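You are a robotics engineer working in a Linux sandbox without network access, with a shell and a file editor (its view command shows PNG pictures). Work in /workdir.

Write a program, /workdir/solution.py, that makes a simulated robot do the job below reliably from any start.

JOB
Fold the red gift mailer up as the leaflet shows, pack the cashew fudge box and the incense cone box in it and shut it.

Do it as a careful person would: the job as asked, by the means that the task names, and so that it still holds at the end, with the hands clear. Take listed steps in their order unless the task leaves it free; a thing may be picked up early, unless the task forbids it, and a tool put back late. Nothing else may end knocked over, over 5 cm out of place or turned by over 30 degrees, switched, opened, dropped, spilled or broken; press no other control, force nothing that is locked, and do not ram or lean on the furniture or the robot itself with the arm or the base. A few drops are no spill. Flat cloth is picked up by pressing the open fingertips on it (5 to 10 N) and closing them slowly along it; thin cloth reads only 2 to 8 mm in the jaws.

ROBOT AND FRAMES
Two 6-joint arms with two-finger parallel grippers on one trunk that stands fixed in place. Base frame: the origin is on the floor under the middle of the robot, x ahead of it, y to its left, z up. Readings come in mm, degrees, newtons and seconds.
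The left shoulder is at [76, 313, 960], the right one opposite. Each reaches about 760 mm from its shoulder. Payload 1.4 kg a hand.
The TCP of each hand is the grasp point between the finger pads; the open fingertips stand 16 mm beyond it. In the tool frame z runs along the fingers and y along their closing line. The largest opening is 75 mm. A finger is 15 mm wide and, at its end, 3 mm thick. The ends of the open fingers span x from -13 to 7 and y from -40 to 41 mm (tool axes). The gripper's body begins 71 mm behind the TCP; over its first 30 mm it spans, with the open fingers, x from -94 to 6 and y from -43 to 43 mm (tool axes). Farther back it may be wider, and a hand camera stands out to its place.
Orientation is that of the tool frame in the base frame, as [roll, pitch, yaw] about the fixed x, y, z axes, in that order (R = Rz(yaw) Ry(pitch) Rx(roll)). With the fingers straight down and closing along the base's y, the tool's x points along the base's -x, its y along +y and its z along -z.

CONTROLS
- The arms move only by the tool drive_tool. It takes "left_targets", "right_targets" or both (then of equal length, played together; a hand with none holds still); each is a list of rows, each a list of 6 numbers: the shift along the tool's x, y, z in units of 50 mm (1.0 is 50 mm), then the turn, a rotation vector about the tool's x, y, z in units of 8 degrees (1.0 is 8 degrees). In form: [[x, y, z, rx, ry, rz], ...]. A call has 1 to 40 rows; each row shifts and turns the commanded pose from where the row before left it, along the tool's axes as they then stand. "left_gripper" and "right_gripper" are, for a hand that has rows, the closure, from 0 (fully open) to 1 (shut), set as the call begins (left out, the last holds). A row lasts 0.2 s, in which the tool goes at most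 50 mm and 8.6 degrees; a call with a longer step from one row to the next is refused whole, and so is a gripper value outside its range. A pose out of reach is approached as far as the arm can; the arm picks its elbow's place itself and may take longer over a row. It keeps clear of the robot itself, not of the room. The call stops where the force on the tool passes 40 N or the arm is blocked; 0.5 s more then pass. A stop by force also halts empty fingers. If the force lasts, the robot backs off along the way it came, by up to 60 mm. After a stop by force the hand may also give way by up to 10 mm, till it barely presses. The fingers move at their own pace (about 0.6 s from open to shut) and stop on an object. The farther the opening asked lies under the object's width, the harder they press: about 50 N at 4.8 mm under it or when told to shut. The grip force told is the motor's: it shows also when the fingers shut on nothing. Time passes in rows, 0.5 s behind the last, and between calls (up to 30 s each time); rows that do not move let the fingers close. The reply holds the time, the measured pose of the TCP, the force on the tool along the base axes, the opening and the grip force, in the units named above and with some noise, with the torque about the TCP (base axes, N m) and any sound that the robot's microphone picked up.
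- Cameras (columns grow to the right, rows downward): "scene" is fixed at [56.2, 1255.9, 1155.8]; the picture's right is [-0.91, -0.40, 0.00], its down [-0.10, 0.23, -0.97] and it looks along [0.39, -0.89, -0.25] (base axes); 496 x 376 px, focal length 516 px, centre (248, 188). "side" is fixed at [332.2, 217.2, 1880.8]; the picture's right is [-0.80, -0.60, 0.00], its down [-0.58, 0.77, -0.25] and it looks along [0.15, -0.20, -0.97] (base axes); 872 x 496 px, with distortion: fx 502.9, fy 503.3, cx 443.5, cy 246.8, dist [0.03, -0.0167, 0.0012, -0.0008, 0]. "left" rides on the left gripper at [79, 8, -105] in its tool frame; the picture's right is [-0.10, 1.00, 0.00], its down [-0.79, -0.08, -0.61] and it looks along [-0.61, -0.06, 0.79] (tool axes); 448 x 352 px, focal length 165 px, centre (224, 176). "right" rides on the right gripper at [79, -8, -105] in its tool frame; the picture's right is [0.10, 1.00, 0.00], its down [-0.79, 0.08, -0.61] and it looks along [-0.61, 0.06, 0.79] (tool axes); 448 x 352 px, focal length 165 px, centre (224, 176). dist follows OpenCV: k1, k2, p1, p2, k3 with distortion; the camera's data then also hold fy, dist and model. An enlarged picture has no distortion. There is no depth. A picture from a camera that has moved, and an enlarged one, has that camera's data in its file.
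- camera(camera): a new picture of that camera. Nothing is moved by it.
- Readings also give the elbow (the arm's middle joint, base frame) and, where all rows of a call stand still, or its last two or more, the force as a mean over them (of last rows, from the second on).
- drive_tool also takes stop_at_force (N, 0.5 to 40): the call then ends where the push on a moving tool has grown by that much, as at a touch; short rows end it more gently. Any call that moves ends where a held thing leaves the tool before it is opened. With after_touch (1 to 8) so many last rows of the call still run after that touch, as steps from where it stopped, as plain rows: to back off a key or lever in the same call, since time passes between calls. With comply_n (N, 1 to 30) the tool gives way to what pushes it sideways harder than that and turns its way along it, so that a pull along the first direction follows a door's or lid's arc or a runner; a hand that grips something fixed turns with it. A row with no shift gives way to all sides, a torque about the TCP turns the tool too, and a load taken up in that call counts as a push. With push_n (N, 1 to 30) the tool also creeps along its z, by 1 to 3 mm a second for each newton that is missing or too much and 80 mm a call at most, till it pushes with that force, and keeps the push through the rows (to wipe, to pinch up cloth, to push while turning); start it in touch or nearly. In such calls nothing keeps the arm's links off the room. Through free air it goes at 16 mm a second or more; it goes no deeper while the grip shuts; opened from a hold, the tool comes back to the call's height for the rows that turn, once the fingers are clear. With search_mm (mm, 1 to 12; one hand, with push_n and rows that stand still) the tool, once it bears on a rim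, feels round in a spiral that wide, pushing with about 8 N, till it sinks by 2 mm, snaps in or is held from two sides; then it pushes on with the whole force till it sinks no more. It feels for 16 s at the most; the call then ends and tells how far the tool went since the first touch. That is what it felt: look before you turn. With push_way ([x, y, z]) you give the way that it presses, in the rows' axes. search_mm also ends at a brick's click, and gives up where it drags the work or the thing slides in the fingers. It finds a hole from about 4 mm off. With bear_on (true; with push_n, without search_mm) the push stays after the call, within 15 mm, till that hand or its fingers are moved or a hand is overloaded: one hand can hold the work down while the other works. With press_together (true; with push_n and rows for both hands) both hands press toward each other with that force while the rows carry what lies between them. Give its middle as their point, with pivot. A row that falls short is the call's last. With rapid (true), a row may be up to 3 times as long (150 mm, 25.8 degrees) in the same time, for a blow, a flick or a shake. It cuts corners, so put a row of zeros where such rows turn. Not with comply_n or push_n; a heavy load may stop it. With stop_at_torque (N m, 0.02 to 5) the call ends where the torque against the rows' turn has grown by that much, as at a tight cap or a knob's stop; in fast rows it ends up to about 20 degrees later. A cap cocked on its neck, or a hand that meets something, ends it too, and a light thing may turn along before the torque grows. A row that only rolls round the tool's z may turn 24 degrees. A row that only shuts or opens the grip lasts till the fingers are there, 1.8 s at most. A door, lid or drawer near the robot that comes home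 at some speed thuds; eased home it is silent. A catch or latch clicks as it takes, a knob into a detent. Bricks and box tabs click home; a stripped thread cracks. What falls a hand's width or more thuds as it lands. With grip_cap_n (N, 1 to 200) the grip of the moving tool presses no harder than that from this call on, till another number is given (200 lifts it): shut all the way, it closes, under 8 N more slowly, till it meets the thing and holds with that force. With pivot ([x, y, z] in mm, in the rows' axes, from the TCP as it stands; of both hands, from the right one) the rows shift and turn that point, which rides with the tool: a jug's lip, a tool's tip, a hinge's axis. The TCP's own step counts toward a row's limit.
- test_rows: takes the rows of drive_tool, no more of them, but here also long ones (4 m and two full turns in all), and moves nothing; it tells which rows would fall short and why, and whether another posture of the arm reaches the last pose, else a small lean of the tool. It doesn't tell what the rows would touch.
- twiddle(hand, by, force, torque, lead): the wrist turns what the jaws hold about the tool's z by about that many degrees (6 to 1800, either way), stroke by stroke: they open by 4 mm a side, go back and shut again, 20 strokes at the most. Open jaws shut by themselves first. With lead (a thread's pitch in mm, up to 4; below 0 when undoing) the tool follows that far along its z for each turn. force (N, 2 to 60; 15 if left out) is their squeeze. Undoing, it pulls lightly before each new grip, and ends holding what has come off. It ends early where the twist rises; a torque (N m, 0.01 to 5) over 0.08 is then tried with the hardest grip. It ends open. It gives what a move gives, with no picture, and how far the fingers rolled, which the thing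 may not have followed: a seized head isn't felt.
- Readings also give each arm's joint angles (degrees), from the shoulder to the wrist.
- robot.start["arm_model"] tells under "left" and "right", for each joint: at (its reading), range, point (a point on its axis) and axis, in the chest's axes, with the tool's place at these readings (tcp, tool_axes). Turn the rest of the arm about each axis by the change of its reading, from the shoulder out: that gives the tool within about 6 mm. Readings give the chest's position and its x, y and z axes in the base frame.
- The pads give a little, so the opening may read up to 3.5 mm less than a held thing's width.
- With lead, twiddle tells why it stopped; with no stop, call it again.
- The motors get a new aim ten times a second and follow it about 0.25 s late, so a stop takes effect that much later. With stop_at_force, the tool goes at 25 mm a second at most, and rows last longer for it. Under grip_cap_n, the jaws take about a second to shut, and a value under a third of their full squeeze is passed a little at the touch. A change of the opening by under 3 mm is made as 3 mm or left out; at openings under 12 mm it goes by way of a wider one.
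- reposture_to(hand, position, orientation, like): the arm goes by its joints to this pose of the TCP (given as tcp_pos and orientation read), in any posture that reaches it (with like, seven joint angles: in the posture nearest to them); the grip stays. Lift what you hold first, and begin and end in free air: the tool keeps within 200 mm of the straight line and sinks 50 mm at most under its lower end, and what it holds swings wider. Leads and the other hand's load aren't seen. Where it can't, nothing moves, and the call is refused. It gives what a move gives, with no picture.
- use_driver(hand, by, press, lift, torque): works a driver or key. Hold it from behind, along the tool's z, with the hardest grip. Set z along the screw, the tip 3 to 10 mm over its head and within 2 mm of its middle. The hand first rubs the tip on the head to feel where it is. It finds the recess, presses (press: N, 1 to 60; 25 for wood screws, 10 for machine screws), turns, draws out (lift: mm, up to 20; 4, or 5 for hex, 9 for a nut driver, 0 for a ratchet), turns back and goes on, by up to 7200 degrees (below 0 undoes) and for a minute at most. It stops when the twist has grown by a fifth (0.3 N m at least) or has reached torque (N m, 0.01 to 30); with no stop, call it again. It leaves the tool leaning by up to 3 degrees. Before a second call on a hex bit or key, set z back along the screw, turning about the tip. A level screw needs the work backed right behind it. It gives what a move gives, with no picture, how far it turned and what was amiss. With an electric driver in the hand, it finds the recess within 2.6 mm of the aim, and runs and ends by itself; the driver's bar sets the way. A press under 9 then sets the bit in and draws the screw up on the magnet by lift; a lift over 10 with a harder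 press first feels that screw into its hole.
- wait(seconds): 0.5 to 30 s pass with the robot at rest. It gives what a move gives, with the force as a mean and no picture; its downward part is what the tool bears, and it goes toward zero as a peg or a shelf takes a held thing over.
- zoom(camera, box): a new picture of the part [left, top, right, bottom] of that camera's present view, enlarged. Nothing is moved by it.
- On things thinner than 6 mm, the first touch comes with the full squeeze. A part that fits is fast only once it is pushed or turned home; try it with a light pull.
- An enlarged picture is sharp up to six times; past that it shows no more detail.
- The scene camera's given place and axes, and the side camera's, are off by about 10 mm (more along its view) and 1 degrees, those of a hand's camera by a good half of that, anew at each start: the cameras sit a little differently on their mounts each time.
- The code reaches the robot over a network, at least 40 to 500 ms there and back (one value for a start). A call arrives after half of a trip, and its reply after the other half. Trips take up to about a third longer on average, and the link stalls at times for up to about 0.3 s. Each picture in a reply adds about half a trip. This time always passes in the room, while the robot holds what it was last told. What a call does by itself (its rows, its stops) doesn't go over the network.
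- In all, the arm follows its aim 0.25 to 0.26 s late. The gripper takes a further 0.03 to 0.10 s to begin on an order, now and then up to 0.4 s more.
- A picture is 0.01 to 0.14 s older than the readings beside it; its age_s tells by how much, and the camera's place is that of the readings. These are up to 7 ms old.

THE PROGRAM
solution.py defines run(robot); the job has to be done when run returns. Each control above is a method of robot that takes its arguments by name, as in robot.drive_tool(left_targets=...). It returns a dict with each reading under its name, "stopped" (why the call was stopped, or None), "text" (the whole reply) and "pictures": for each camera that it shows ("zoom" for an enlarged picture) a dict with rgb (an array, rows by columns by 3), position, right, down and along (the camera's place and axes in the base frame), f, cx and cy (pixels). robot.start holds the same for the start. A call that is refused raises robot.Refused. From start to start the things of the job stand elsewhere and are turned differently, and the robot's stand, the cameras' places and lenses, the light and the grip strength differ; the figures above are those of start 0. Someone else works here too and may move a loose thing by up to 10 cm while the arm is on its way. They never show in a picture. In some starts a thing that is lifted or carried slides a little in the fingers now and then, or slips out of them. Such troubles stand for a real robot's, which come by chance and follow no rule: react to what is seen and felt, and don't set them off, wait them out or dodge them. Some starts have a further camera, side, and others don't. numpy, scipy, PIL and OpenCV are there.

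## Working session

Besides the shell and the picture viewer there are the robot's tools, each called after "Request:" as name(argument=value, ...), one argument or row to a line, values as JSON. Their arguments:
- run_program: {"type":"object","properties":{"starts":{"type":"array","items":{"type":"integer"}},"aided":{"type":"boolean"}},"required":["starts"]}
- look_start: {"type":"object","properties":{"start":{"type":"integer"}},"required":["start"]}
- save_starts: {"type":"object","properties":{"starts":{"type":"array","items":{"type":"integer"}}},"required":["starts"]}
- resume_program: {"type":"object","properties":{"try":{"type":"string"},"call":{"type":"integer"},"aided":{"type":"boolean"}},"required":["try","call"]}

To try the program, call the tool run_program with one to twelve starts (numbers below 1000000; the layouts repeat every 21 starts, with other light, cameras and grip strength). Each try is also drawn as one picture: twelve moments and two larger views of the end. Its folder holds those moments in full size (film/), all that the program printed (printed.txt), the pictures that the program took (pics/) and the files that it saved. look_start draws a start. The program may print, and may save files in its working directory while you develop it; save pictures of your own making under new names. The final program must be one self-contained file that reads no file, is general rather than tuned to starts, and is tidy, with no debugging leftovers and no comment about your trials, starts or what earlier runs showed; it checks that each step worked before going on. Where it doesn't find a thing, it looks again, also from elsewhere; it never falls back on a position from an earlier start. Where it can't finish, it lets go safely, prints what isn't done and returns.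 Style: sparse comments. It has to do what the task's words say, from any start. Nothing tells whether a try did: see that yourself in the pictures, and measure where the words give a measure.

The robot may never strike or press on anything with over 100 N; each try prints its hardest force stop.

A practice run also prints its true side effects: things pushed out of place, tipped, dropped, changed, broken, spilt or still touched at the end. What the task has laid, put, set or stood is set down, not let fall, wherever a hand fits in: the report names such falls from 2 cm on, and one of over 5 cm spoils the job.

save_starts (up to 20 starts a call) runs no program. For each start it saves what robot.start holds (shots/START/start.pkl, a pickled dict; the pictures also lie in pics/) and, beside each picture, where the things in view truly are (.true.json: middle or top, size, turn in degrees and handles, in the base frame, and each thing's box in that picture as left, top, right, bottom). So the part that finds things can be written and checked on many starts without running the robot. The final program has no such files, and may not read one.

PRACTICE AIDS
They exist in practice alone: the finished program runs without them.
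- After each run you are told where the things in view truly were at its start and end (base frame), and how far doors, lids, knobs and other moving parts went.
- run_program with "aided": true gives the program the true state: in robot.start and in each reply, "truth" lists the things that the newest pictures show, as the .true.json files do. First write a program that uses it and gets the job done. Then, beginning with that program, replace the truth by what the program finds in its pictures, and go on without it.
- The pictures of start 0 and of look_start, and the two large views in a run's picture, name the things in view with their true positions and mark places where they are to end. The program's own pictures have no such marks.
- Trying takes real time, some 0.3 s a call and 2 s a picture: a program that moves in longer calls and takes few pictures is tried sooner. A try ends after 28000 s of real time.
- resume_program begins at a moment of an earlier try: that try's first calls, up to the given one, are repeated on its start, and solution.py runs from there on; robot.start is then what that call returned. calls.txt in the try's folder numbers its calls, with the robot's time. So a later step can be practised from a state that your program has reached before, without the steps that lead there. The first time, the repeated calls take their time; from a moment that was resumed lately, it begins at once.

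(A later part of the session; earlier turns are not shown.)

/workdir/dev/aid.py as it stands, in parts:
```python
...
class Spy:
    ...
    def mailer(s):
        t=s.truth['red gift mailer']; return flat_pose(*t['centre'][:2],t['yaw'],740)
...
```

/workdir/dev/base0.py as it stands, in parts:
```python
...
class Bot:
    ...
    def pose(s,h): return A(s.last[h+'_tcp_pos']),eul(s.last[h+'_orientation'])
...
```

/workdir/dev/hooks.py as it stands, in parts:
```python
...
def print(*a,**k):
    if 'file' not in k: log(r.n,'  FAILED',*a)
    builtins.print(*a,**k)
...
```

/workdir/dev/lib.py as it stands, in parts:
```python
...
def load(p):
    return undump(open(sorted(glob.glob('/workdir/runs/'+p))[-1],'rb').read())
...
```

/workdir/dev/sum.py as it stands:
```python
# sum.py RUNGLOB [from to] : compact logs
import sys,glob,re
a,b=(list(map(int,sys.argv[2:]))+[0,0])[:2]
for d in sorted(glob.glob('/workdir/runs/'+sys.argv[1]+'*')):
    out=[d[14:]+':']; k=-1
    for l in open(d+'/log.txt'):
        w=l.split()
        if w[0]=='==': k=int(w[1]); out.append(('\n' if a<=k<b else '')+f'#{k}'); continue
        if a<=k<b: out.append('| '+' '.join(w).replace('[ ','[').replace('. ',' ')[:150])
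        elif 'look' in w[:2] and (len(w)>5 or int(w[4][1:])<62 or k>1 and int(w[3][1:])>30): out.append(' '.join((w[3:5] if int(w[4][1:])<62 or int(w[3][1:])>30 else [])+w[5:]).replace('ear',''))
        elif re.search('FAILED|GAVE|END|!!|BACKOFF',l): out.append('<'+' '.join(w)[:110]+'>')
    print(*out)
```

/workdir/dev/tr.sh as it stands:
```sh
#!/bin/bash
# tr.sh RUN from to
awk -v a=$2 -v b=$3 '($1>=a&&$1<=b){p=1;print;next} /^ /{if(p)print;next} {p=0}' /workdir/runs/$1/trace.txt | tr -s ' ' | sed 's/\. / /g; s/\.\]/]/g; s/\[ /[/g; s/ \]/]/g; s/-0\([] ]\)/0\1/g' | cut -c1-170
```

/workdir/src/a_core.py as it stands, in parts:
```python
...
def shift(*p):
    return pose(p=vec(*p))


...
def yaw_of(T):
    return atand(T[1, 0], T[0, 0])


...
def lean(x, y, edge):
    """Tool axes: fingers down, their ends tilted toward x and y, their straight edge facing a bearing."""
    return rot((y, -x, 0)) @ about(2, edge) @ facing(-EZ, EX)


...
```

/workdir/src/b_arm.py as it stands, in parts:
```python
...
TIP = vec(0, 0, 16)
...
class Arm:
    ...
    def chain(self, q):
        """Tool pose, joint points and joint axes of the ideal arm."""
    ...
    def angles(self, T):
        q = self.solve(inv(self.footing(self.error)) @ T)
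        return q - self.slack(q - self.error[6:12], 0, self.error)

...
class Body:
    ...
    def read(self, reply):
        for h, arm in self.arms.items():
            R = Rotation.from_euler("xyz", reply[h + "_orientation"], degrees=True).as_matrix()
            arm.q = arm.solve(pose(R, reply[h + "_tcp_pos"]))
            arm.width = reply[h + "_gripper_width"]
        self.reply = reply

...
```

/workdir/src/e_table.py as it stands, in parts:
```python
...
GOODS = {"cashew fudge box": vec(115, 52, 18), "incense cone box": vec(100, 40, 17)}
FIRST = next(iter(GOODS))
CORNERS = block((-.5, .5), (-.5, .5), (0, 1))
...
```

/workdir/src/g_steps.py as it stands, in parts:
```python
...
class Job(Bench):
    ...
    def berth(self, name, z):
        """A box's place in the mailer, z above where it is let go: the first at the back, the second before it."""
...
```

```bash
cd /workdir && python3 dev/sum.py 082 | cut -c1-1200
```

```text
082_start106: #0 #1 #2 F=17 #3 B=22 #4 B=92 BL=-30 BR=-30 #5 F=87 FL=-12 FR=-12 #6 VIS tilt2 F=90 B=78 BR=88 #7 F=90 B=80 FR=89 #8 F=90 B=83 BL=83 #9 F=90 B=83 FL=88 #10 F=91 B=82 outerR=42 #11 <!! 329 ['heard: click, click']> F=89 B=88 outerR=90 topR=80 innerR=99 VIS topR:55/80 #12 F=91 B=88 outerL=40 #13 <!! 379 ['heard: click, click']> F=91 B=89 outerL=90 topL=81 innerL=99 VIS FL:80/90 BL:77/90 innerL:108/99 #14 #15 #16 wingL=34 <511 BACKOFF> wingL=33 wingL=88 #17 wingR=30 VIS wingR:38/30 <597 BACKOFF> wingR=30 wingR=89 #18 tuck=37 #19 <!! 682 ['stopped in row 1 (left hand): the held thing left the tool; the commanded pose is now the measured on> lid=91 tuck=89 VIS lid:80/91 tuck:115/89 <693 BACKOFF> lid=91 tuck=89 VIS lid:80/91 tuck:115/89 VIS lid:81/91 tuck:114/89 lid=91 tuck=89 VIS lid:80/91 tuck:115/89 <711 BACKOFF> lid=91 tuck=89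 VIS lid:80/91 tuck:115/89 VIS lid:80/91 tuck:114/89 lid=91 tuck=88 VIS lid:80/91 tuck:115/88 <GAVE UP 19> <727 BACKOFF> <END 19 727 3916s>
082_start111: #0 #1 #2 F=17 #3 B=24 #4 B=95 BL=-38 BR=-38 #5 F=91 FL=-27 FR=-27 #6 F=89 B=80 BR=81 #7 F=89 B=82 FR=88 #8 F=90 B=82 BL=86 #9 F=90 B=82 FL=89 #10 F=91 B=82 outerR=42 #11 <!! 335 ['heard: click, click']> F=90 B=88 outerR=90 topR=80 innerR=99 VIS BR:81/90 #12 F=91 B=88 outerL=41 #13 <!! 381 ['heard: click, click']> F=90 B=90 outerL=90 topL=81 innerL=99 VIS FL:81/90 topL:99/81 innerL:87/99 #14 <418 FAILED pack the cashew fudge box: the box does not lie well in the mailer> <418 BACKOFF> #15 #16 wingL=36 <519 BACKOFF> wingL=36 wingL=92 #17 wingR=30 <605 BACKOFF> wingR=30 wingR=94 #18 tuck=39 #19 <!! 691 ['stopped in row 1 (left hand): the held thing left the tool; the commanded pose is now the measured on> lid=91 tuck=89 VIS tuck:116/89 <702 BACKOFF> lid=91 tuck=89 VIS lid:82/91 tuck:119/89 VIS lid:83/91 tuck:118/89 wingL:103/92 lid=91 tuck=89 VIS lid:82/91 tuck:119/89 wingL:104/92 <720 BACKOFF> lid=91 tuck=89 VIS lid:82/91 tuck:119/89 wingL:107/92 VIS lid:83/91 tuck:118/89 wingL:111/92 wingR:104/93 lid=91 tuck=89 VIS lid:82/91 tuck:119/89 wingL:112/92 <GAVE UP 19> <737 BACKOFF> <END 19 737 4821s>
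082_start113: #0 #1 #2 F=17 #3 B=23 #4 B=93 BL=-32 BR=-32 #5 d34 q77 F=87 FL=-11 FR=-11 #6 F=90 B=80 BR=84 #7 F=90 B=80 FR=85 #8 F=89 B=84 BL=81 #9 F=89 B=84 FL=87 #10 F=91 B=84 outerR=41 #11 <!! 325 ['heard: click, click']> F=90 B=88 outerR=90 topR=80 innerR=99 VIS FR:81/90 BR:81/90 #12 F=91 B=88 outerL=40 #13 <!! 371 ['heard: click, click']> F=91 B=87 outerL=90 topL=81 innerL=98 VIS BL:79/90 #14 #15 #16 wingL=92 #17 wingR=30 VIS wingR:41/30 <527 BACKOFF> wingR=30 VIS wingR:40/30 wingR=35 VIS wingR:47/35 <573 BACKOFF> wingR=33 VIS wingR:44/33 wingR=35 VIS wingR:47/35 <GAVE UP 17> <619 BACKOFF> <END 17 629 3768s>
082_start114: #0 #1 <115 FAILED lay the blank ready: the blank does not come to its place> <115 BACKOFF> #2 F=17 #3 B=23 #4 B=95 BL=-37 BR=-37 #5 F=89 FL=-19 FR=-19 #6 F=90 B=79 BR=79 #7 F=90 B=81 FR=89 #8 F=90 B=85 BL=86 #9 F=90 B=85 FL=90 #10 F=90 B=83 outerR=42 #11 <!! 363 ['heard: click, click']> F=90 B=88 outerR=90 topR=80 innerR=99 VIS B:84/88 FR:80/90 BR:77/90 #12 F=91 B=88 outerL=39 #13 <!! 409 ['heard: click, click']> F=91 B=89 outerL=90 topL=81 innerL=98 VIS topL:90/81 #14 #15 <!! 483 ["right hand out of reach, approached as far as the arm can: row 1 (row 1: the arm can't take that pose> #16 wingL=39 <532 BACKOFF> wingL=37 wingL=90 #17 wingR=30 VIS wingR:44/30 <620 BACKOFF> wingR=30 VIS wingR:49/30 wingR=33 VIS wingR:49/33 <666 BACKOFF> wingR=33 VIS wingR:48/33 wingR=95 #18 tuck=38 #19 lid=91 tuck=89 VIS tuck:73/89 <762 BACKOFF> <END 20 762 4756s>
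082_start115: #0 #1 #2 F=18 #3 B=22 #4 B=92 BL=-31 BR=-31 #5 F=88 FL=-17 FR=-17 #6 F=90 B=78 BR=80 #7 F=89 B=80 FR=87 VIS off9 #8 F=89 B=82 BL=84 #9 F=89 B=82 FL=88 #10 F=91 B=81 outerR=42 #11 <!! 316 ['heard: click, click']> F=90 B=88 outerR=90 topR=80 innerR=99 VIS FR:80/90 BR:79/90 #12 F=91 B=88 outerL=40 #13 <!! 358 ['heard: click, click']> F=91 B=90 outerL=90 topL=80 innerL=99 VIS BL:81/90 topL:90/80 #14 #15 #16 wingL=92 #17 wingR=29 <500 BACKOFF> wingR=29 wingR=88 #18 tuck=37 #19 <!! 577 ['stopped in row 2 (left hand): the held thing left the tool; the commanded pose is now the measured on> lid=91 tuck=89 VIS tuck:78/89 <588 BACKOFF> <END 20 589 3395s>
082_start116: #0 #1 #2 F=18 #3 B=23 #4 B=97 BL=-40 BR=-40 #5 <!! 143 ['stopped in row 4 (left hand): the force on the tool passed its limit at 42 N (the readings are from a> <143 FAILED stand the front wall up: an arm stopped in row 4 (left hand): the force on the tool passed its limi> <143 BACKOFF> d283 q79 F=17 FL=-0 FR=0 VIS tuck:0/-24 VIS tuck:0/-24 <171 FAILED stand the front wall up: a place is beyond the right arm's reach> <171 BACKOFF> F=27 FL=-0 FR=-0 VIS tuck:0/-24 VIS tuck:0/-24 <197 FAILED stand the front wall up: a place is beyond the right arm's reach> <GAVE UP 5> <197 BACKOFF> <END 5 207 1055s>
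082_start117: #0 #1 #2 F=17 #3 B=24 #4 B=96 BL=-40 BR=-40 #5 F=90 FL=-22 FR=-22 #6 F=90 B=81 BR=89 #7 F=89 B=82 FR=89 VIS BL:-30/-39 #8 F=90 B=86 BL=85 #9 F=90 B=86 FL=89 #10 <!! 288 ['stopped in row 11 (right hand): the force on the tool passed its limit at 45 N (the readings are from> <288 FAILED fold the right wall up: an arm stopped in row 11 (right hand): the force on the tool passed its lim> <288 BACKOFF> F=87 B=86 outerR=0 <!! 319 ['stopped in row 11 (right hand): the force on the tool passed its limit at 43 N (the readings are from> <319 FAILED fold the right wall up: an arm stopped in row 11 (right hand): the force on the tool passed its lim> <319 BACKOFF> F=88 B=86 outerR=0 <!! 350 ['stopped in row 11 (right hand): the force on the tool passed its limit at 42 N (the readings are from> <350 FAILED fold the right wall up: an arm stopped in row 11 (right hand): the force on the tool passed its lim> <GAVE UP 10> <350 BACKOFF> <END 10 362 1841s>
082_start118: #0 #1 #2 VIS off8 F=17 #3 VIS off9 B=24 VIS off9 #4 VIS off9 B=96 BL=-39 BR=-39 #5 VIS off9 F=90 FL=-21 FR=-21 #6 F=89 B=81 BR=89 #7 F=89 B=82 FR=86 #8 VIS off8 F=89 B=84 BL=81 #9 F=89 B=84 FL=89 #10 VIS off9 F=91 B=84 outerR=41 #11 <!! 341 ['heard: click, click']> F=90 B=88 outerR=90 topR=80 innerR=99 VIS FR:80/90 #12 VIS off9 F=90 B=88 outerL=40 #13 <!! 390 ['heard: click, click']> F=90 B=89 outerL=90 topL=80 innerL=99 VIS FL:81/90 #14 VIS off9 #15 VIS off9 VIS off10 VIS off9 #16 VIS off10 VIS off8 wingL=92 #17 wingR=30 <540 BACKOFF> wingR=30 wingR=93 #18 tuck=38 #19 lid=91 tuck=89 VIS tuck:72/89 <634 BACKOFF> <END 20 634 4148s>
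082_start119: #0 #1 #2 F=17 #3 B=23 #4 B=97 BL=-40 BR=-40 #5 F=89 FL=-18 FR=-18 #6 F=91 B=81 BR=91 #7 F=90 B=82 FR=86 #8 F=90 B=87 BL=84 #9 F=90 B=87 FL=90 VIS FL:-4/90 <256 BACKOFF> F=87 B=87 FL=90 #10 F=90 B=87 outerR=41 #11 <!! 325 ['heard: click, click']> F=90 B=88 outerR=90 topR=81 innerR=99 VIS FR:80/90 #12 F=91 B=88 outerL=40 #13 <!! 371 ['heard: click, click']> F=91 B=91 outerL=90 topL=82 innerL=98 VIS FL:79/90 BL:80/90 topL:96/82 #14 #15 <!! 443 ["right hand out of reach, approached as far as the arm can: row 1 (row 1: the arm can't take that pose> <443 FAILED pack the incense cone box: the box is not in the jaws> <443 BACKOFF> <!! 445 ["right hand out of reach, approached as far as the arm can: row 1 (row 1: the arm can't take that pose> <!! 448 ['heard: crack']> d288 q0 VIS F:90/83 B:90/84 off410 tilt14 <456 FAILED pack the incense cone box: the mailer does not look as expected> <456 BACKOFF> d282 q0 VIS F:90/83 B:90/84 off515 tilt14 <462 FAILED pack the incense cone box: the mailer does not look as expected> <GAVE UP 15> <462 BACKOFF> <END 15 462 2966s>
082_start121: #0 #1 #2 F=17 #3 B=23 #4 B=95 BL=-37 BR=-37 #5 F=90 FL=-23 FR=-23 #6 F=89 B=81 BR=87 #7 F=89 B=81 FR=88 #8 F=90 B=83 BL=84 #9 F=90 B=83 FL=88 #10 F=90 B=83 outerR=41 #11 <!! 341 ['heard: click, click']> F=90 B=88 outerR=90 topR=80 innerR=99 VIS FR:81/90 #12 F=91 B=88 outerL=40 #13 <!! 387 ['heard: click, click']> F=91 B=91 outerL=90 topL=81 innerL=99 VIS FL:81/90 BL:80/90 topL:92/81 #14 #15 #16 wingL=35 <514 BACKOFF> wingL=34 wingL=91 #17 wingR=30 <599 BACKOFF> wingR=30 wingR=92 #18 tuck=39 #19 <!! 684 ['stopped in row 3 (left hand): the held thing left the tool; the commanded pose is now the measured on> lid=91 tuck=89 <696 BACKOFF> <END 20 698 4439s>
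082_start124: #0 #1 #2 F=17 #3 B=23 #4 B=96 BL=-40 BR=-40 #5 F=92 FL=-33 FR=-33 VIS FR:-20/-33 #6 F=90 B=81 BR=84 #7 F=89 B=82 FR=86 #8 F=90 B=86 BL=84 #9 F=90 B=86 FL=89 #10 F=90 B=86 outerR=41 #11 <!! 360 ['heard: click, click']> F=90 B=88 outerR=90 topR=80 innerR=99 VIS FR:82/90 innerR:111/99 #12 F=91 B=88 outerL=41 #13 <!! 406 ['heard: click, click']> F=91 B=90 outerL=90 topL=81 innerL=98 VIS FL:81/90 BL:80/90 topL:90/81 #14 <444 FAILED pack the cashew fudge box: the box does not lie well in the mailer> <444 BACKOFF> <!! 468 ["right hand out of reach, approached as far as the arm can: row 12 (row 12: the arm would meet the rob> <468 FAILED pack the cashew fudge box: an arm falls short> <468 BACKOFF> d134 q78 #15 <!! 492 ["right hand out of reach, approached as far as the arm can: row 25 (row 25: the arm would meet the rob> <492 FAILED pack the incense cone box: an arm falls short> <492 BACKOFF> <!! 509 ["right hand out of reach, approached as far as the arm can: row 25 (row 25: the arm would meet the rob> <509 FAILED pack the incense cone box: an arm falls short> <509 BACKOFF> <!! 526 ["right hand out of reach, approached as far as the arm can: row 25 (row 25: the arm would mee
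082_start125: #0 #1 #2 F=17 #3 B=22 #4 B=95 BL=-37 BR=-37 #5 F=89 FL=-18 FR=-18 VIS FR:-1/-18 #6 VIS FR:-1/-18 VIS FR:-1/-18 F=90 B=80 BR=82 VIS FR:-1/-18 #7 F=90 B=81 FR=86 #8 F=90 B=84 BL=83 #9 F=90 B=84 FL=88 #10 F=90 B=84 outerR=40 #11 <!! 321 ['heard: click, click']> F=90 B=88 outerR=90 topR=80 innerR=99 VIS B:78/88 BR:78/90 #12 VIS B:79/88 VIS B:78/88 F=91 B=88 outerL=40 VIS B:78/88 #13 <!! 367 ['heard: click, click']> F=91 B=78 outerL=90 topL=81 innerL=98 VIS FL:80/90 BL:81/90 #14 <403 FAILED pack the cashew fudge box: the box does not lie well in the mailer> <403 BACKOFF> <434 FAILED pack the cashew fudge box: a place is beyond the right arm's reach> <434 BACKOFF> <!! 439 ['stopped in row 21 (right hand): the arm was blocked; the commanded pose is now the measured one']> d59 q85 <484 FAILED pack the cashew fudge box: a place is beyond the right arm's reach> <GAVE UP 14> <484 BACKOFF> <END 14 490 2530s>
```

```bash
cd /workdir && grep -h "take that pose" runs/08*/log.txt | cut -c1-600; dev/tr.sh 082_start119 432 448; grep -E "^ *44[0-5]" runs/082_start119/calls.txt | cut -c1-400
```

```text
  !! 447 ["right hand out of reach, approached as far as the arm can: row 1 (row 1: the arm can't take that pose from this posture; short by 0.0 mm and 3.0 degrees)"]
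  !! 483 ["right hand out of reach, approached as far as the arm can: row 1 (row 1: the arm can't take that pose from this posture; short by 0.0 mm and 4.0 degrees)"]
  !! 443 ["right hand out of reach, approached as far as the arm can: row 1 (row 1: the arm can't take that pose from this posture; short by 0.0 mm and 5.0 degrees)"]
  !! 445 ["right hand out of reach, approached as far as the arm can: row 1 (row 1: the arm can't take that pose from this posture; short by 0.0 mm and 4.0 degrees)"]
432 15 pack r [242 25 9] [241 25 11] [0 0 0] [-2 0 -5] 62.6 0.0
433 15 pack r [242 25 9] [239 26 11] [0 0 0] [-2 0 -5] 38.9 13.1
434 15 carry_out r [242 25 54] [240 27 57] [0 0 0] [-1 0 -3] 38.9 12.9
435 15 travel r [34 -42 102] [33 -40 103] [0 0 0] [-1 0 -2] 38.9 13.3
440 15 pack r [4 -29 20] [3 -30 22] [0 0 0] [-1 0 -1] 38.9 12.8
441 15 pack r [4 -29 20] [3 -29 20] [0 0 0] [-1 0 -1] 38.9 12.9
442 15 pack r [4 -29 12] [6 -30 13] [0 0 -3] [-1 0 -4] 38.8 12.7
444 15 back_off r [4 -30 16] [5 -31 8] [0 0 0] [10 1 9] 45.4 0.0
445 15 back_off r [4 -30 16] [3 -33 12] [0 0 0] [10 1 7] 57.5 0.0
446 15 back_off r [19 -27 42] [32 -30 15] [0 0 0] [19 2 11] 58.0 0.0
447 15 back_off r [33 -24 88] [69 -27 39] [0 0 0] [20 3 18] 58.1 0.0
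440 1007.5 s drive_tool
441 1008.6 s drive_tool
442 1010.2 s drive_tool
443 1012.0 s drive_tool
444 1013.2 s drive_tool
445 1015.4 s drive_tool
```

```bash
cd /workdir && dev/tr.sh 082_start114 474 487; echo; dev/tr.sh 082_start115 424 440; cat dev/dry.py | head -120
```

```text
478 15 pack r [4 -29 20] [7 -30 22] [0 0 0] [1 0 2] 39.0 11.2
479 15 pack r [4 -29 20] [9 -30 16] [0 0 0] [1 0 1] 39.0 11.5
480 15 pack r [4 -29 20] [7 -30 16] [0 0 0] [0 0 0] 39.0 11.4
481 15 pack r [4 -29 20] [6 -29 18] [0 0 0] [0 0 0] 39.0 11.8
482 15 pack r [4 -29 12] [8 -32 12] [0 0 -3] [0 0 -3] 39.0 11.4
483 15 pack r [4 -29 12] [7 -33 14] [0 0 -3] [0 0 -3] 46.0 0.0
484 15 pack r [34 -42 102] [46 -44 100] [0 0 0] [12 1 18] 46.0 0.1
485 15 travel r [35 -72 120] [44 -74 125] [0 0 0] [9 1 5] 74.9 0.1
487 16 park l [-70 -200 287] [-68 -202 290] [0 0 0] [-1 1 -4] 74.9 0.1

424 15 pack r [4 -29 20] [4 -29 20] [0 0 0] [0 0 0] 38.8 11.9
425 15 pack r [4 -29 12] [2 -31 15] [0 0 -3] [-1 0 -4] 38.8 12.1
426 15 pack r [4 -29 12] [4 -33 11] [0 0 -3] [-1 0 -4] 45.8 0.0
427 15 pack r [34 -42 102] [35 -44 100] [0 0 0] [0 0 1] 45.8 0.1
428 15 travel r [35 -72 120] [35 -75 118] [0 0 0] [1 1 2] 74.9 0.1
430 16 park l [-69 -196 290] [-67 -197 289] [0 0 0] [0 0 -1] 74.9 0.0
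431 16 travel r [69 -61 84] [69 -63 83] [0 0 0] [0 0 0] 39.9 0.0
435 16 pinch r [45 -61 40] [47 -62 39] [0 0 0] [0 0 0] 39.9 0.1
436 16 clamp r [45 -61 40] [46 -62 39] [0 0 0] [0 0 0] 2.4 53.0
437 16 fold_wing r [14 -19 40] [17 -18 39] [0 0 0] [0 0 1] 2.4 53.3
# dry.py layouts... [-v] : ideal robot, no physics; per step joint room and gaps. SHOW=step draws that step
import os,sys,pickle,traceback,glob,json,time
exec(compile(''.join(open(f).read() for f in sorted(glob.glob('/workdir/src/*.py'))),'solution','exec')); exec(open('/workdir/dev/geo.py').read())
V='-v' in sys.argv; IMS=[]; SHOW=eval(os.environ.get('SHOW','-1')); exec(os.environ.get('SET',''))
class Fake:
    class Refused(Exception): pass
    def __getattr__(s,n): return lambda **k:dict(s.start,text='clock',stopped=None)
MOV={1:[],2:['F','earF'],3:['B','earB','lid','wing','tuck'],4:['B','earB','lid','wing','tuck'],5:['F','earF'],6:['earBR'],7:['earFR'],8:['earBL'],9:['earFL'],12:['outerL','topL','innerL'],10:['outerR','topR','innerR'],11:['outerR','topR','innerR','earFR','earBR'],13:['outerL','topL','innerL','earFL','earBL'],16:['wingL'],17:['wingR'],18:['tuck'],19:['tuck','lid','wing']}
def drive(s,plans,rest=0,**o):
    n=max(len(p) for p in plans.values()); w=[f.name for f in traceback.extract_stack()[::-1] if f.filename=='solution' and f.name not in('move','swing','track','pursue','follow','go')][0]; S['t']+=.2*(n+rest)+.8; S['n']+=1
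    def note(k,v): S[k]=min(S.get(k,(999,)),v+(w,))
    for i in range(n):
        for a,p in plans.items():
            if p: a.q,a.force=p[min(i,len(p)-1)]; a.goal=a.sent=a.q; m=np.minimum(a.q-LOWEST,HIGHEST-a.q); note('room',(round(m.min()),a.name[0]+str(m.argmin()+1)))
        if i%3==0 or i==n-1:
            P=[arm_parts(x,x.q,x.opening) for x in s.arms.values()]; Q=P[a.side<0]; note('arms',armgap(*P)); note('beam',armgap(Q[:-1],[block((-75,156),(-400,400),(830,895))])[:2])
            note('table',min((round(p[:,2].min()-740),k) for k,p in zip(PN,Q) if k not in('f0','f1')))
            for k,(g,part) in gaps([p+1000*(x in('f0','f1')) for x,p in zip(PN,Q)],J.mailer.folds,J.mailer.place,12).items():
                if k!='table' and w!='tow' and not k.startswith(tuple(MOV.get(K,[]))): note('card',(g,a.name[0]+part,k))
    for a in plans:
        a.width=W if o.get('grip_cap_n')==12 or len(a.load) else max(a.opening,2.5); note('lag',(-round(abs(a.command(a.q,a.force)-a.q).max()),a.name[0]))
    s.heard+='click'
    if K==SHOW: IMS.append(draw([arm_parts(x,x.q,x.opening) for x in s.arms.values()],J.mailer.folds,J.mailer.place,eye=eval(os.environ.get('EYE','(1,.1,.35)')),size=320))
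Body.drive=drive
def look(s,*k):
    S['looks']+=1
    if PERT and sys._getframe(1).f_code.co_name in('tow','slide_blank'): s.mailer.place=s.mailer.place@flat_pose(*RNG.normal(size=3)*(4,4,1.5))
Bench.look=look; PERT=int(os.environ.get('PERT',0))
def find_box(v,name,m):
    global W
    W=GOODS[name][1]
    if name in IN: return m.place@shift(8,27 if name==FIRST else -25,3)
    return flat_pose(*T[name]['centre'][:2],T[name]['yaw'],743)
take_view=lambda *a:0; _sd=Job.set_down; Job.set_down=lambda s,n,a:(_sd(s,n,a),IN.add(n))
_bh=Job.best_hold; _pick=Job.pick
def pick(s,n,p):
    c,t,h=_bh(s,n,p,s.mailer)
    if V or c>130: print(lay,'pick cost %.0f tilt %.0f'%(c,np.degrees(np.arccos(-h[2,2]))),s.mailer.place[:2,3].round(),round(yaw_of(s.mailer.place)))
    return _pick(s,n,p)
Job.pick=pick; FROM=int(os.environ.get('FROM',1))
exec(open('/workdir/dev/dry_extra.py').read())
for lay in [int(a) for a in sys.argv[1:] if a.isdigit()]:
    Fake.start=pickle.load(open(f'/workdir/shots/{lay}/start.pkl','rb')); J=Job(Fake()); T={}
    for f in glob.glob(f'/workdir/shots/{lay}/pics/*.true.json'): T|={t['name']:t for t in json.load(open(f))['things']}
    t=T['red gift mailer']; J.mailer=Mailer(flat_pose(*t['centre'][:2],t['yaw'],740)); J.table=Table([View(Fake.start['pictures']['side'])],J.mailer); J.table.edge={1:332,0:295,5:298}.get(lay%21,245)
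    J.table.taken[:,:110]=0; J.table.mark_tray(*[vec(T[n]['centre']) for n in GOODS]); tot=0
    for a in J.body.arms.values(): a.q=a.goal=a.sent=PARK; a.adrift=False
    RNG=np.random.default_rng(PERT+100*lay); IN=set()
    for a in J.body.arms.values(): a.error=ERROR_MEAN+bool(PERT)*.7*ERROR_SPREAD*RNG.normal(size=30)
    for K,(title,step,*d) in list(enumerate(J.steps()))[1:int(os.environ.get('STOP',99))]:
        S=dict(t=0,n=0,looks=0)
        if K<FROM:
            J.mailer.folds.update(d[0] if d else {}); J.mailer=J.mailer.bent(**({"B":90,"F":90} if K>12 else {})); J.mailer.place=J.table.spot(J.mailer,FOR_WALLS if K<6 else FOR_ROLLING); IN|={FIRST} if K==14 else set(); J.laid=shift(0,27,0)[:3,3]+CORNERS*GOODS[FIRST]; continue
        try: step(0); J.mailer.folds.update(d[0] if d else {})
        except Failed as e: print(lay,K,'FAILED',e,[f'{f.name}:{f.lineno}' for f in traceback.extract_tb(sys.exc_info()[2])][1:]); break
        bad={k:v for k,v in S.items() if isinstance(v,tuple) and v[0]<dict(room=0,arms=10,beam=8,table=6,card=-9,lag=-17)[k]}; tot+=S['t']
        if V or bad: print(lay,K,title,J.mailer.place[:2,3].round(),*(['%ds %dc %dl'%(S['t'],S['n'],S['looks'])] if V else []),*[f'{k}={v}'.replace("'",'').replace(' ','') for k,v in bad.items()])
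    if V: print(lay,'total %ds'%tot)
if IMS: sheet(IMS[::len(IMS)//15+1],5)
```

```bash
cd /workdir && cat > /tmp/a.py <<'E'
exec(open('/workdir/dev/lib.py').read())
class Rb: pass
for d in ['081_start5']+['082_start%d'%s for s in (106,111,113,114,115,118,119,121)]:
    try:
        J=load(d+'/ck_15_*')
    except Exception as e: print(d,e); continue
    n=int(glob.glob('/workdir/runs/'+d+'/ck_15_*')[0][:-4].split('_')[-1])
    ls=[l for l in open('/workdir/runs/'+d+'/trace.txt') if l.split()[1]=='15' and '-3.]' in l.split('[')[3]]
    c=int(ls[0].split()[0])
    f=[x for x in sorted(glob.glob('/workdir/runs/'+d+'/fit_*')) if int(x[-8:-4])<c][-1]
    m=load(f[14:])['true']; J.mailer.place=m.place
    if not hasattr(J,'laid') or J.laid is None: J.laid=shift(0,27,0)[:3,3]+CORNERS*GOODS[FIRST]
    name='incense cone box'
    print(d,c,m.place[:2,3],round(yaw_of(m.place)),ls[0].split('[')[1:3])
    for tilt in (22,28,34):
        hold = pose(lean(-tilt, 0, 0), (-4, 0, 17 - 10.5))
        T=m.place@J.berth(name,0)@hold@shift(-TIP)
        q=J.right.angles(T); print('   ',tilt,q,J.right.chain(q)[1][[2,3,4]].round().tolist())
E
python3 /tmp/a.py
```

```text
081_start5 484 [394.3 134.9] -121 [' -4. -24.  12.] ', '  2. -27.   8.] ']
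    22 [52.  60.5 61.4 33.3 81.2 -5.2] [[214.0, -103.0, 1090.0], [361.0, 86.0, 1012.0], [380.0, 110.0, 944.0]]
    28 [51.8 54.6 74.7 19.8 80.8 -4.3] [[205.0, -115.0, 1113.0], [346.0, 64.0, 1004.0], [370.0, 94.0, 940.0]]
    34 [51.6 50.5 85.4  7.1 80.5 -3.4] [[199.0, -125.0, 1128.0], [331.0, 43.0, 994.0], [359.0, 78.0, 934.0]]
082_start106 460 [441.2 145.1] -122 ['  4. -29.  12.] ', '  6. -32.  11.] ']
    22 [50.4 75.4 32.7 47.1 82.3 -3.2] [[236.0, -88.0, 1027.0], [396.0, 106.0, 1008.0], [416.0, 130.0, 941.0]]
    28 [50.2 65.  55.2 28.9 81.8 -2.3] [[226.0, -101.0, 1072.0], [381.0, 85.0, 1000.0], [405.0, 114.0, 937.0]]
    34 [50.  59.2 69.1 14.7 81.3 -1.4] [[219.0, -111.0, 1095.0], [366.0, 65.0, 990.0], [395.0, 99.0, 931.0]]
082_start111 470 [373.5 192.3] -115 ['10.  2. 27.] ', '14.  1. 25.] ']
    22 [ 55.7  71.2  37.7  48.9  83.8 -10.4] [[212.0, -77.0, 1045.0], [354.0, 130.0, 1023.0], [369.0, 154.0, 954.0]]
    28 [ 55.4  62.1  57.4  32.3  82.9 -10.2] [[204.0, -91.0, 1084.0], [342.0, 108.0, 1015.0], [362.0, 137.0, 950.0]]
    34 [ 55.1  56.6  70.7  18.6  82.  -10. ] [[198.0, -103.0, 1105.0], [330.0, 87.0, 1005.0], [354.0, 121.0, 943.0]]
082_start113 444 [398.3 144. ] -123 ['  4. -29.  12.] ', '  7. -32.  10.] ']
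    22 [52.1 64.9 54.3 41.3 82.2 -1.6] [[219.0, -96.0, 1072.0], [368.0, 96.0, 1005.0], [384.0, 116.0, 936.0]]
    28 [52.  58.4 68.9 27.1 82.1 -0.7] [[211.0, -107.0, 1098.0], [353.0, 75.0, 998.0], [373.0, 101.0, 931.0]]
    34 [51.9 54.  80.2 14.  82.   0.1] [[204.0, -116.0, 1115.0], [338.0, 55.0, 987.0], [362.0, 86.0, 924.0]]
082_start114 482 [392.  139.1] -121 ['  4. -29.  12.] ', '  8. -32.  12.] ']
    22 [54.2 60.9 61.5 33.2 83.  -2.5] [[207.0, -97.0, 1088.0], [347.0, 97.0, 1008.0], [365.0, 122.0, 940.0]]
    28 [54.  55.2 74.5 19.8 82.7 -1.7] [[199.0, -108.0, 1111.0], [332.0, 75.0, 1000.0], [354.0, 106.0, 936.0]]
    34 [53.9 51.1 85.1  7.2 82.5 -0.8] [[193.0, -118.0, 1126.0], [318.0, 54.0, 990.0], [344.0, 90.0, 931.0]]
082_start115 425 [394.2 136.2] -120 ['  4. -29.  12.] ', '  2. -31.  15.] ']
    22 [54.4 60.7 62.  29.4 81.9 -7.4] [[206.0, -96.0, 1089.0], [344.0, 98.0, 1007.0], [364.0, 126.0, 942.0]]
    28 [54.2 54.9 75.1 16.  81.5 -6.7] [[198.0, -108.0, 1112.0], [330.0, 75.0, 1000.0], [354.0, 109.0, 939.0]]
    34 [54.1 50.8 85.7  3.5 81.1 -5.9] [[192.0, -118.0, 1127.0], [316.0, 54.0, 990.0], [344.0, 92.0, 934.0]]
082_start118 462 [407.2 138.7] -121 ['  4. -29.  12.] ', '  9. -31.   8.] ']
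    22 [52.8 63.9 54.9 34.6 80.2 -5.9] [[216.0, -95.0, 1076.0], [363.0, 99.0, 1011.0], [383.0, 125.0, 944.0]]
    28 [52.6 57.5 69.3 20.5 79.9 -5. ] [[207.0, -107.0, 1102.0], [348.0, 77.0, 1003.0], [373.0, 109.0, 941.0]]
    34 [52.4 53.1 80.6  7.5 79.6 -4.1] [[201.0, -117.0, 1118.0], [334.0, 56.0, 992.0], [363.0, 93.0, 935.0]]
082_start119 442 [390.6 166.5] -119 ['  4. -29.  12.] ', '  6. -30.  13.] ']
    22 [56.1 66.3 49.7 38.8 79.8 -1.1] [[206.0, -83.0, 1066.0], [344.0, 122.0, 1013.0], [361.0, 148.0, 946.0]]
    28 [55.9 59.5 65.  24.2 79.6 -0.2] [[199.0, -95.0, 1094.0], [331.0, 100.0, 1005.0], [352.0, 132.0, 941.0]]
    34 [55.8 54.9 76.7 11.  79.4  0.8] [[193.0, -105.0, 1112.0], [318.0, 80.0, 994.0], [343.0, 117.0, 935.0]]
082_start121 464 [398.8 139.2] -122 ['  4. -29.  12.] ', ' 12. -31.  10.] ']
    22 [52.3 63.7 56.5 37.1 81.  -0.7] [[217.0, -97.0, 1077.0], [365.0, 94.0, 1006.0], [383.0, 117.0, 938.0]]
    28 [52.1 57.5 70.6 23.1 80.8  0.1] [[209.0, -109.0, 1102.0], [350.0, 73.0, 998.0], [372.0, 101.0, 933.0]]
    34 [52.  53.2 81.7 10.2 80.6  1. ] [[203.0, -118.0, 1118.0], [336.0, 52.0, 988.0], [362.0, 86.0, 927.0]]
```

```bash
cd /workdir && grep -n "== 1[678]" runs/082_start115/log.txt; dev/tr.sh 082_start115 462 545 | cut -d' ' -f1,3- | sed 's/carry_out //; s/ 0\.[0-9] 5[0-9]\.[0-9]$//; s/ 0\.[0-9] [0-9.]*$//'
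```

```text
91:== 16 fold the left wing call 429 2449s clock 864.5
95:== 17 fold the right wing call 460 2629s clock 908.0
103:== 18 fold the tuck flap call 539 3108s clock 1025.3
462 unclamp r [45 -61 40] [47 -62 39] [0 0 0] [-1 1 -1] 40.6 0.1
463 let_go r [71 -60 89] [70 -60 86] [0 0 0] [0 0 1] 40.6 0.1
464 park r [463 -249 279] [461 -249 280] [0 0 0] [0 0 -1] 74.9 0.2
465 travel l [-68 -62 88] [-68 -63 86] [0 0 0] [0 0 2] 39.9 0.0
469 pinch l [-55 -62 40] [-56 -64 37] [0 0 0] [0 0 2] 39.9 0.1
470 clamp l [-55 -62 40] [-55 -62 37] [0 0 0] [0 0 3] 2.4 53.4
471 fold_wing l [-74 -48 40] [-72 -48 37] [0 0 0] [-1 0 3] 2.4 52.8
475 clamp l [-57 -62 40] [-55 -62 36] [0 0 -15] [0 0 -12] 2.4 52.8
476 travel r [125 87 153] [125 88 153] [0 0 0] [0 0 1]
477 fold_wing r [125 84 113] [125 84 113] [0 0 0] [1 0 1]
478 fold_wing r [130 65 114] [130 72 112] [0 0 0] [2 -2 2]
479 fold_wing r [129 56 115] [128 52 117] [-1 -1.8 0.1] [-2 -1 -1]
480 fold_wing r [125 46 116] [120 41 121] [-2.9 -3 0.2] [-2 -2 -1]
481 fold_wing r [119 39 117] [116 42 122] [-3.2 -1.8 0.1] [-3 -2 -2]
482 fold_wing r [111 33 117] [111 46 122] [-3.1 -0.6 0] [-3 -2 -2]
483 fold_wing r [102 29 117] [105 47 121] [-3 -0.3 0] [-4 -3 -3]
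484 fold_wing r [92 27 117] [102 46 121] [-3 0 0] [-7 -3 -4]
485 fold_wing r [92 27 117] [101 46 121] [-4.5 0 0] [-7 -3 -3]
486 fold_wing r [92 27 117] [98 48 122] [-6 0 0] [-7 -4 -2]
487 fold_wing r [92 27 117] [93 48 124] [-7.5 0 0] [-6 -5 0]
488 fold_wing r [82 29 117] [93 47 124] [-2.9 0.8 -0.1] [-8 -2 -5]
489 fold_wing r [82 29 117] [93 48 124] [-4.3 1.2 -0.1] [-8 -2 -4]
490 fold_wing r [82 29 117] [93 48 124] [-5.8 1.5 -0.1] [-9 -2 -3]
491 fold_wing r [82 29 117] [92 49 124] [-7.2 1.9 -0.2] [-10 -2 -3]
492 fold_wing r [73 33 117] [89 50 123] [-2.6 1.5 -0.1] [-11 0 -7]
493 fold_wing r [65 39 117] [81 57 123] [-2.1 2.1 -0.2] [-14 3 -10]
494 fold_wing r [59 46 116] [75 66 120] [-1.5 2.6 -0.2] [-16 6 -10]
495 fold_wing r [55 56 115] [71 73 111] [-0.8 2.9 -0.2] [-13 4 -6]
496 fold_wing r [55 56 115] [72 76 110] [-1.6 5.8 -0.4] [-11 4 -5]
497 fold_wing r [132 33 151] [131 32 147] [0 0 0] [1 0 2]
501 back_off r [135 43 147] [133 41 144] [0 0 0] [1 0 1]
502 back_off r [135 43 147] [133 41 144] [0 0 0] [1 0 1] 14.0 0.0
503 back_off r [150 44 173] [148 45 173] [0 0 0] [1 0 1] 14.0 0.1
504 back_off r [166 44 218] [164 44 217] [0 0 0] [1 0 2] 14.0 0.0
505 park r [515 -137 279] [514 -137 280] [0 0 0] [0 0 -1] 74.5 0.1
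506 back_off l [-53 -60 36] [-54 -60 37] [0 0 0] [0 0 -1] 2.4 53.4
507 back_off l [-53 -60 36] [-54 -60 37] [0 0 0] [0 0 -1] 16.4 0.0
508 back_off l [-61 -60 65] [-59 -58 63] [0 0 0] [0 -1 2] 16.4 0.1
509 back_off l [-68 -59 114] [-68 -57 111] [0 0 0] [0 -1 2] 16.4 0.0
510 park l [-87 -154 290] [-86 -155 287] [0 0 0] [0 0 0] 74.9 0.1
514 travel l [-68 -62 88] [-68 -62 85] [0 0 0] [0 0 2] 39.9 0.0
518 pinch l [-55 -62 40] [-55 -64 36] [0 0 0] [0 0 3] 39.9 0.1
519 clamp l [-55 -62 40] [-54 -63 36] [0 0 0] [0 0 3] 2.4 52.6
520 clamp l [-55 -62 40] [-55 -64 35] [0 0 -15] [0 -1 -11] 2.4 53.1
521 travel r [125 78 155] [125 78 155] [0 0 0] [0 0 1]
522 fold_wing r [125 79 115] [125 78 116] [0 0 0] [0 0 1]
523 fold_wing r [130 60 115] [131 59 107] [0 0 0] [0 0 2]
524 fold_wing r [129 50 114] [124 40 120] [-1 -1.8 0] [-1 0 0]
525 fold_wing r [125 41 114] [118 29 119] [-2.9 -2.9 -0.1] [-1 0 0]
526 fold_wing r [119 33 114] [114 36 120] [-3.2 -1.7 0] [-1 0 0]
527 fold_wing r [111 27 114] [111 37 116] [-3.1 -0.6 0] [-2 0 -1]
528 fold_wing r [101 23 114] [105 32 113] [-3 -0.3 0] [-3 -1 -1]
529 fold_wing r [91 22 114] [90 16 112] [-3 0.1 0] [-1 0 1]
530 fold_wing r [81 24 114] [80 22 115] [-2.9 0.8 0] [-2 2 -1]
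531 fold_wing r [72 28 114] [71 30 116] [-2.6 1.6 0] [-1 1 0]
532 fold_wing r [64 34 114] [65 38 116] [-2.1 2.2 0.1] [-2 2 -1]
533 fold_wing r [59 42 114] [67 43 106] [-1.4 2.6 0.1] [-3 3 0]
534 fold_wing r [55 52 114] [63 52 109] [-0.7 2.9 0.1] [-6 6 -1]
535 fold_wing r [55 52 114] [60 64 125] [-1.3 5.8 0.2] [-9 9 -4]
536 fold_wing r [131 27 148] [131 27 148] [0 0 0] [0 0 1]
540 clamp l [-53 -62 40] [-53 -63 36] [0 0 0] [0 -1 3] 2.4 53.6
541 park r [514 -143 279] [513 -143 281] [0 0 0] [0 0 -1] 74.5 0.1
542 fold_tuck l [58 -35 40] [55 -37 36] [0 0 0] [0 -1 3] 2.4 53.0
```

```bash
cd /workdir && f() { dev/tr.sh $1 $2 $3 | grep "fold_wing" | cut -d' ' -f1,5- | sed 's/ 0\.[0-9] [0-9.]*$//; s/ -\?0\.[0-9] [0-9.]*$//'; }; f 082_start113 548 562; echo; f 082_start114 641 653; echo; f 082_start114 687 700; echo L ok; f 082_start115 443 456; echo L fail;  f 082_start114 509 522; python3 - <<'E'
exec(open('/workdir/dev/lib.py').read())
for s in (113,114,115,121):
    for f in sorted(glob.glob(f'/workdir/runs/082_start{s}/fit_0[4-7]*')):
        d=load(f[14:])
        if d['step'] in(16,17) and d['args'][0]:
            t=d['true'].folds;g=d['guess'].folds; print(s,f[-8:-4],*[f'{k}={t[k]:.1f}/{g[k]:.0f}' for k in('B','lid','tuck','wingL','wingR','topR')])
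E
```

```text
551 [125 85 113] [125 84 109] [0 0 0] [1 -1 0]
552 [130 66 114] [131 65 106] [0 0 0] [0 0 1]
553 [129 56 115] [123 44 122] [-1 -1.8 0.2] [0 0 -1]
554 [125 47 116] [118 38 123] [-2.9 -2.9 0.3] [-2 0 -1]
555 [119 39 117] [115 42 121] [-3.2 -1.7 0.2] [-2 0 -2]
556 [111 33 117] [109 44 120] [-3.1 -0.6 0.1] [-2 -1 -2]
557 [101 29 118] [105 41 119] [-3 -0.3 0] [-4 -1 -3]
558 [91 28 118] [101 44 118] [-3 0.1 0] [-6 -2 -4]
559 [91 28 118] [100 45 118] [-4.5 0.1 0] [-6 -2 -3]
560 [91 28 118] [99 45 119] [-6 0.1 0] [-8 -2 -3]
561 [91 28 118] [97 46 120] [-7.5 0.1 0] [-8 -2 -2]
562 [91 28 118] [94 50 123] [-9 0.2 0] [-9 -3 -1]

644 [125 85 113] [126 86 113] [0 0 0] [0 0 0]
645 [130 66 114] [132 66 109] [0 0 0] [0 0 1]
646 [129 56 115] [121 43 121] [-1 -1.8 0.2] [0 0 0]
647 [125 47 116] [118 36 123] [-2.9 -2.9 0.3] [-1 -1 -1]
648 [119 39 117] [113 43 124] [-3.2 -1.7 0.2] [-2 0 -2]
649 [111 33 117] [111 42 120] [-3.1 -0.6 0.1] [-2 -1 -1]
650 [101 29 118] [105 43 120] [-3 -0.3 0] [-4 -1 -3]
651 [91 28 118] [101 45 117] [-3 0.1 0] [-6 -1 -4]
652 [91 28 118] [100 46 118] [-4.5 0.1 0] [-7 -2 -3]
653 [91 28 118] [98 47 118] [-6 0.1 0] [-7 -2 -1]

690 [125 85 113] [128 86 112] [0 0 0] [-1 0 0]
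691 [130 66 114] [130 67 107] [0 0 0] [0 0 1]
692 [129 56 115] [121 43 125] [-1 -1.8 0.2] [0 0 -1]
693 [125 47 116] [116 37 123] [-2.9 -2.9 0.3] [-1 0 -1]
694 [118 39 117] [114 42 124] [-3.2 -1.7 0.2] [-2 0 -2]
695 [110 33 118] [111 42 120] [-3.1 -0.6 0.1] [-2 -1 -1]
696 [101 29 118] [105 40 119] [-3 -0.3 0] [-4 -1 -2]
697 [91 28 118] [99 33 112] [-3 0.1 0] [-5 0 -2]
698 [91 28 118] [93 30 114] [-4.5 0.2 0] [-3 -1 1]
699 [81 30 118] [81 27 117] [-2.9 0.9 -0.1] [-3 1 -1]
700 [71 34 117] [72 34 118] [-2.5 1.6 -0.2] [-3 2 -1]
L ok
443 [-125 82 114] [-133 113 150] [0 0 0] [4 -3 -11]
444 [-130 63 115] [-133 101 151] [0 0 0] [7 -7 -15]
445 [-129 53 115] [-122 19 146] [1 -1.8 0.1] [5 -3 -10]
446 [-125 44 115] [-119 27 101] [2.9 -3 0.1] [2 -1 0]
447 [-119 36 115] [-115 36 112] [3.2 -1.8 0.1] [1 -1 1]
448 [-111 30 116] [-111 34 111] [3.1 -0.6 0] [1 0 3]
449 [-102 26 116] [-106 31 112] [3 -0.3 0] [2 -1 3]
450 [-92 25 116] [-96 23 114] [3 0 0] [3 0 1]
451 [-82 26 116] [-82 26 116] [2.9 0.8 0] [2 0 1]
452 [-73 30 116] [-69 30 117] [2.6 1.5 -0.1] [1 1 0]
453 [-65 36 115] [-64 36 116] [2.1 2.1 -0.1] [1 2 0]
454 [-59 44 115] [-60 48 116] [1.5 2.6 -0.1] [0 1 2]
455 [-55 53 115] [-58 56 114] [0.8 2.9 -0.1] [-1 1 2]
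456 [-55 53 115] [-56 63 121] [1.6 5.8 -0.2] [-1 1 2]
L fail
509 [-102 26 115] [-104 41 115] [4.5 -0.4 0] [4 -4 0]
510 [-92 24 115] [-102 43 118] [3 0 0] [5 -4 -3]
511 [-92 24 115] [-102 43 118] [4.5 0 0] [6 -4 -2]
512 [-92 24 115] [-101 43 118] [6 0 0] [7 -4 -1]
513 [-92 24 115] [-99 45 118] [7.5 0 0] [7 -5 0]
514 [-92 24 115] [-97 46 118] [9 0 0] [8 -6 1]
515 [-82 26 115] [-95 46 118] [2.9 0.8 0] [5 -4 -2]
516 [-82 26 115] [-95 46 118] [4.3 1.2 0] [7 -4 -2]
517 [-82 26 115] [-94 46 118] [5.8 1.6 0] [8 -3 -2]
518 [-82 26 115] [-94 46 119] [7.2 1.9 0] [9 -3 -1]
519 [-82 26 115] [-93 47 119] [8.7 2.3 0] [10 -3 -1]
520 [-73 29 115] [-94 48 117] [2.6 1.5 0] [9 -2 -4]
521 [-73 29 115] [-93 49 117] [3.9 2.2 0] [9 -2 -3]
522 [-73 29 115] [-92 50 117] [5.2 3 0] [10 -2 -2]
113 0482 B=89.1/90 lid=-0.8/-1 tuck=0.0/0 wingL=91.6/92 wingR=0.0/0 topR=80.4/81
113 0527 B=90.0/90 lid=-2.7/-3 tuck=0.0/0 wingL=91.5/91 wingR=30.0/92 topR=80.4/81
113 0541 B=90.0/90 lid=1.4/-5 tuck=-1.4/0 wingL=91.5/91 wingR=29.9/41 topR=80.4/81
113 0573 B=91.2/90 lid=-5.0/-5 tuck=0.0/0 wingL=91.4/91 wingR=34.8/92 topR=80.4/81
113 0587 B=90.0/90 lid=1.5/-6 tuck=-1.4/0 wingL=91.4/91 wingR=33.4/47 topR=80.4/81
113 0619 B=91.2/90 lid=-5.4/-5 tuck=0.0/0 wingL=91.4/90 wingR=35.2/92 topR=80.5/81
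114 0532 B=91.2/90 lid=-0.9/-1 tuck=0.0/0 wingL=39.2/92 wingR=0.0/0 topR=80.6/81
114 0547 B=90.8/90 lid=0.8/3 tuck=-1.4/0 wingL=37.0/41 wingR=0.0/0 topR=80.6/81
114 0575 B=89.1/90 lid=0.9/1 tuck=0.0/0 wingL=90.4/92 wingR=0.0/0 topR=80.6/81
114 0620 B=91.0/90 lid=-2.8/-3 tuck=0.0/0 wingL=90.3/91 wingR=30.3/92 topR=80.6/81
114 0634 B=90.0/90 lid=1.4/-5 tuck=-1.4/0 wingL=90.3/91 wingR=30.3/44 topR=80.6/81
114 0666 B=91.1/90 lid=-5.2/-5 tuck=0.0/0 wingL=90.3/91 wingR=33.3/92 topR=80.7/81
114 0680 B=90.0/90 lid=1.2/-7 tuck=-1.3/0 wingL=90.3/91 wingR=33.2/49 topR=80.7/81
114 0709 B=90.0/90 lid=-5.4/-5 tuck=0.0/0 wingL=90.2/91 wingR=95.3/92 topR=80.7/81
115 0460 B=89.0/90 lid=-1.9/-2 tuck=0.0/0 wingL=91.7/92 wingR=0.0/0 topR=80.0/81
115 0500 B=91.1/90 lid=-4.5/-4 tuck=0.0/0 wingL=91.7/93 wingR=29.4/92 topR=80.0/81
115 0513 B=90.0/90 lid=2.0/2 tuck=-1.4/0 wingL=91.7/95 wingR=29.4/34 topR=80.0/81
115 0539 B=90.0/90 lid=1.5/1 tuck=0.0/0 wingL=91.6/95 wingR=87.8/92 topR=80.0/81
121 0514 B=91.2/90 lid=-2.9/-3 tuck=0.0/0 wingL=35.1/92 wingR=0.0/0 topR=80.4/81
121 0528 B=90.7/90 lid=1.0/1 tuck=-1.4/0 wingL=34.5/38 wingR=0.0/0 topR=80.4/81
121 0556 B=89.1/90 lid=-0.2/-0 tuck=0.0/0 wingL=90.6/92 wingR=0.0/0 topR=80.4/81
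121 0599 B=91.0/90 lid=-4.2/-4 tuck=0.0/0 wingL=90.5/92 wingR=29.6/92 topR=80.4/81
121 0613 B=90.0/90 lid=1.5/1 tuck=-1.4/0 wingL=90.5/93 wingR=29.5/33 topR=80.4/81
121 0642 B=90.0/90 lid=0.5/0 tuck=0.0/0 wingL=90.5/94 wingR=92.4/92 topR=80.4/81
```

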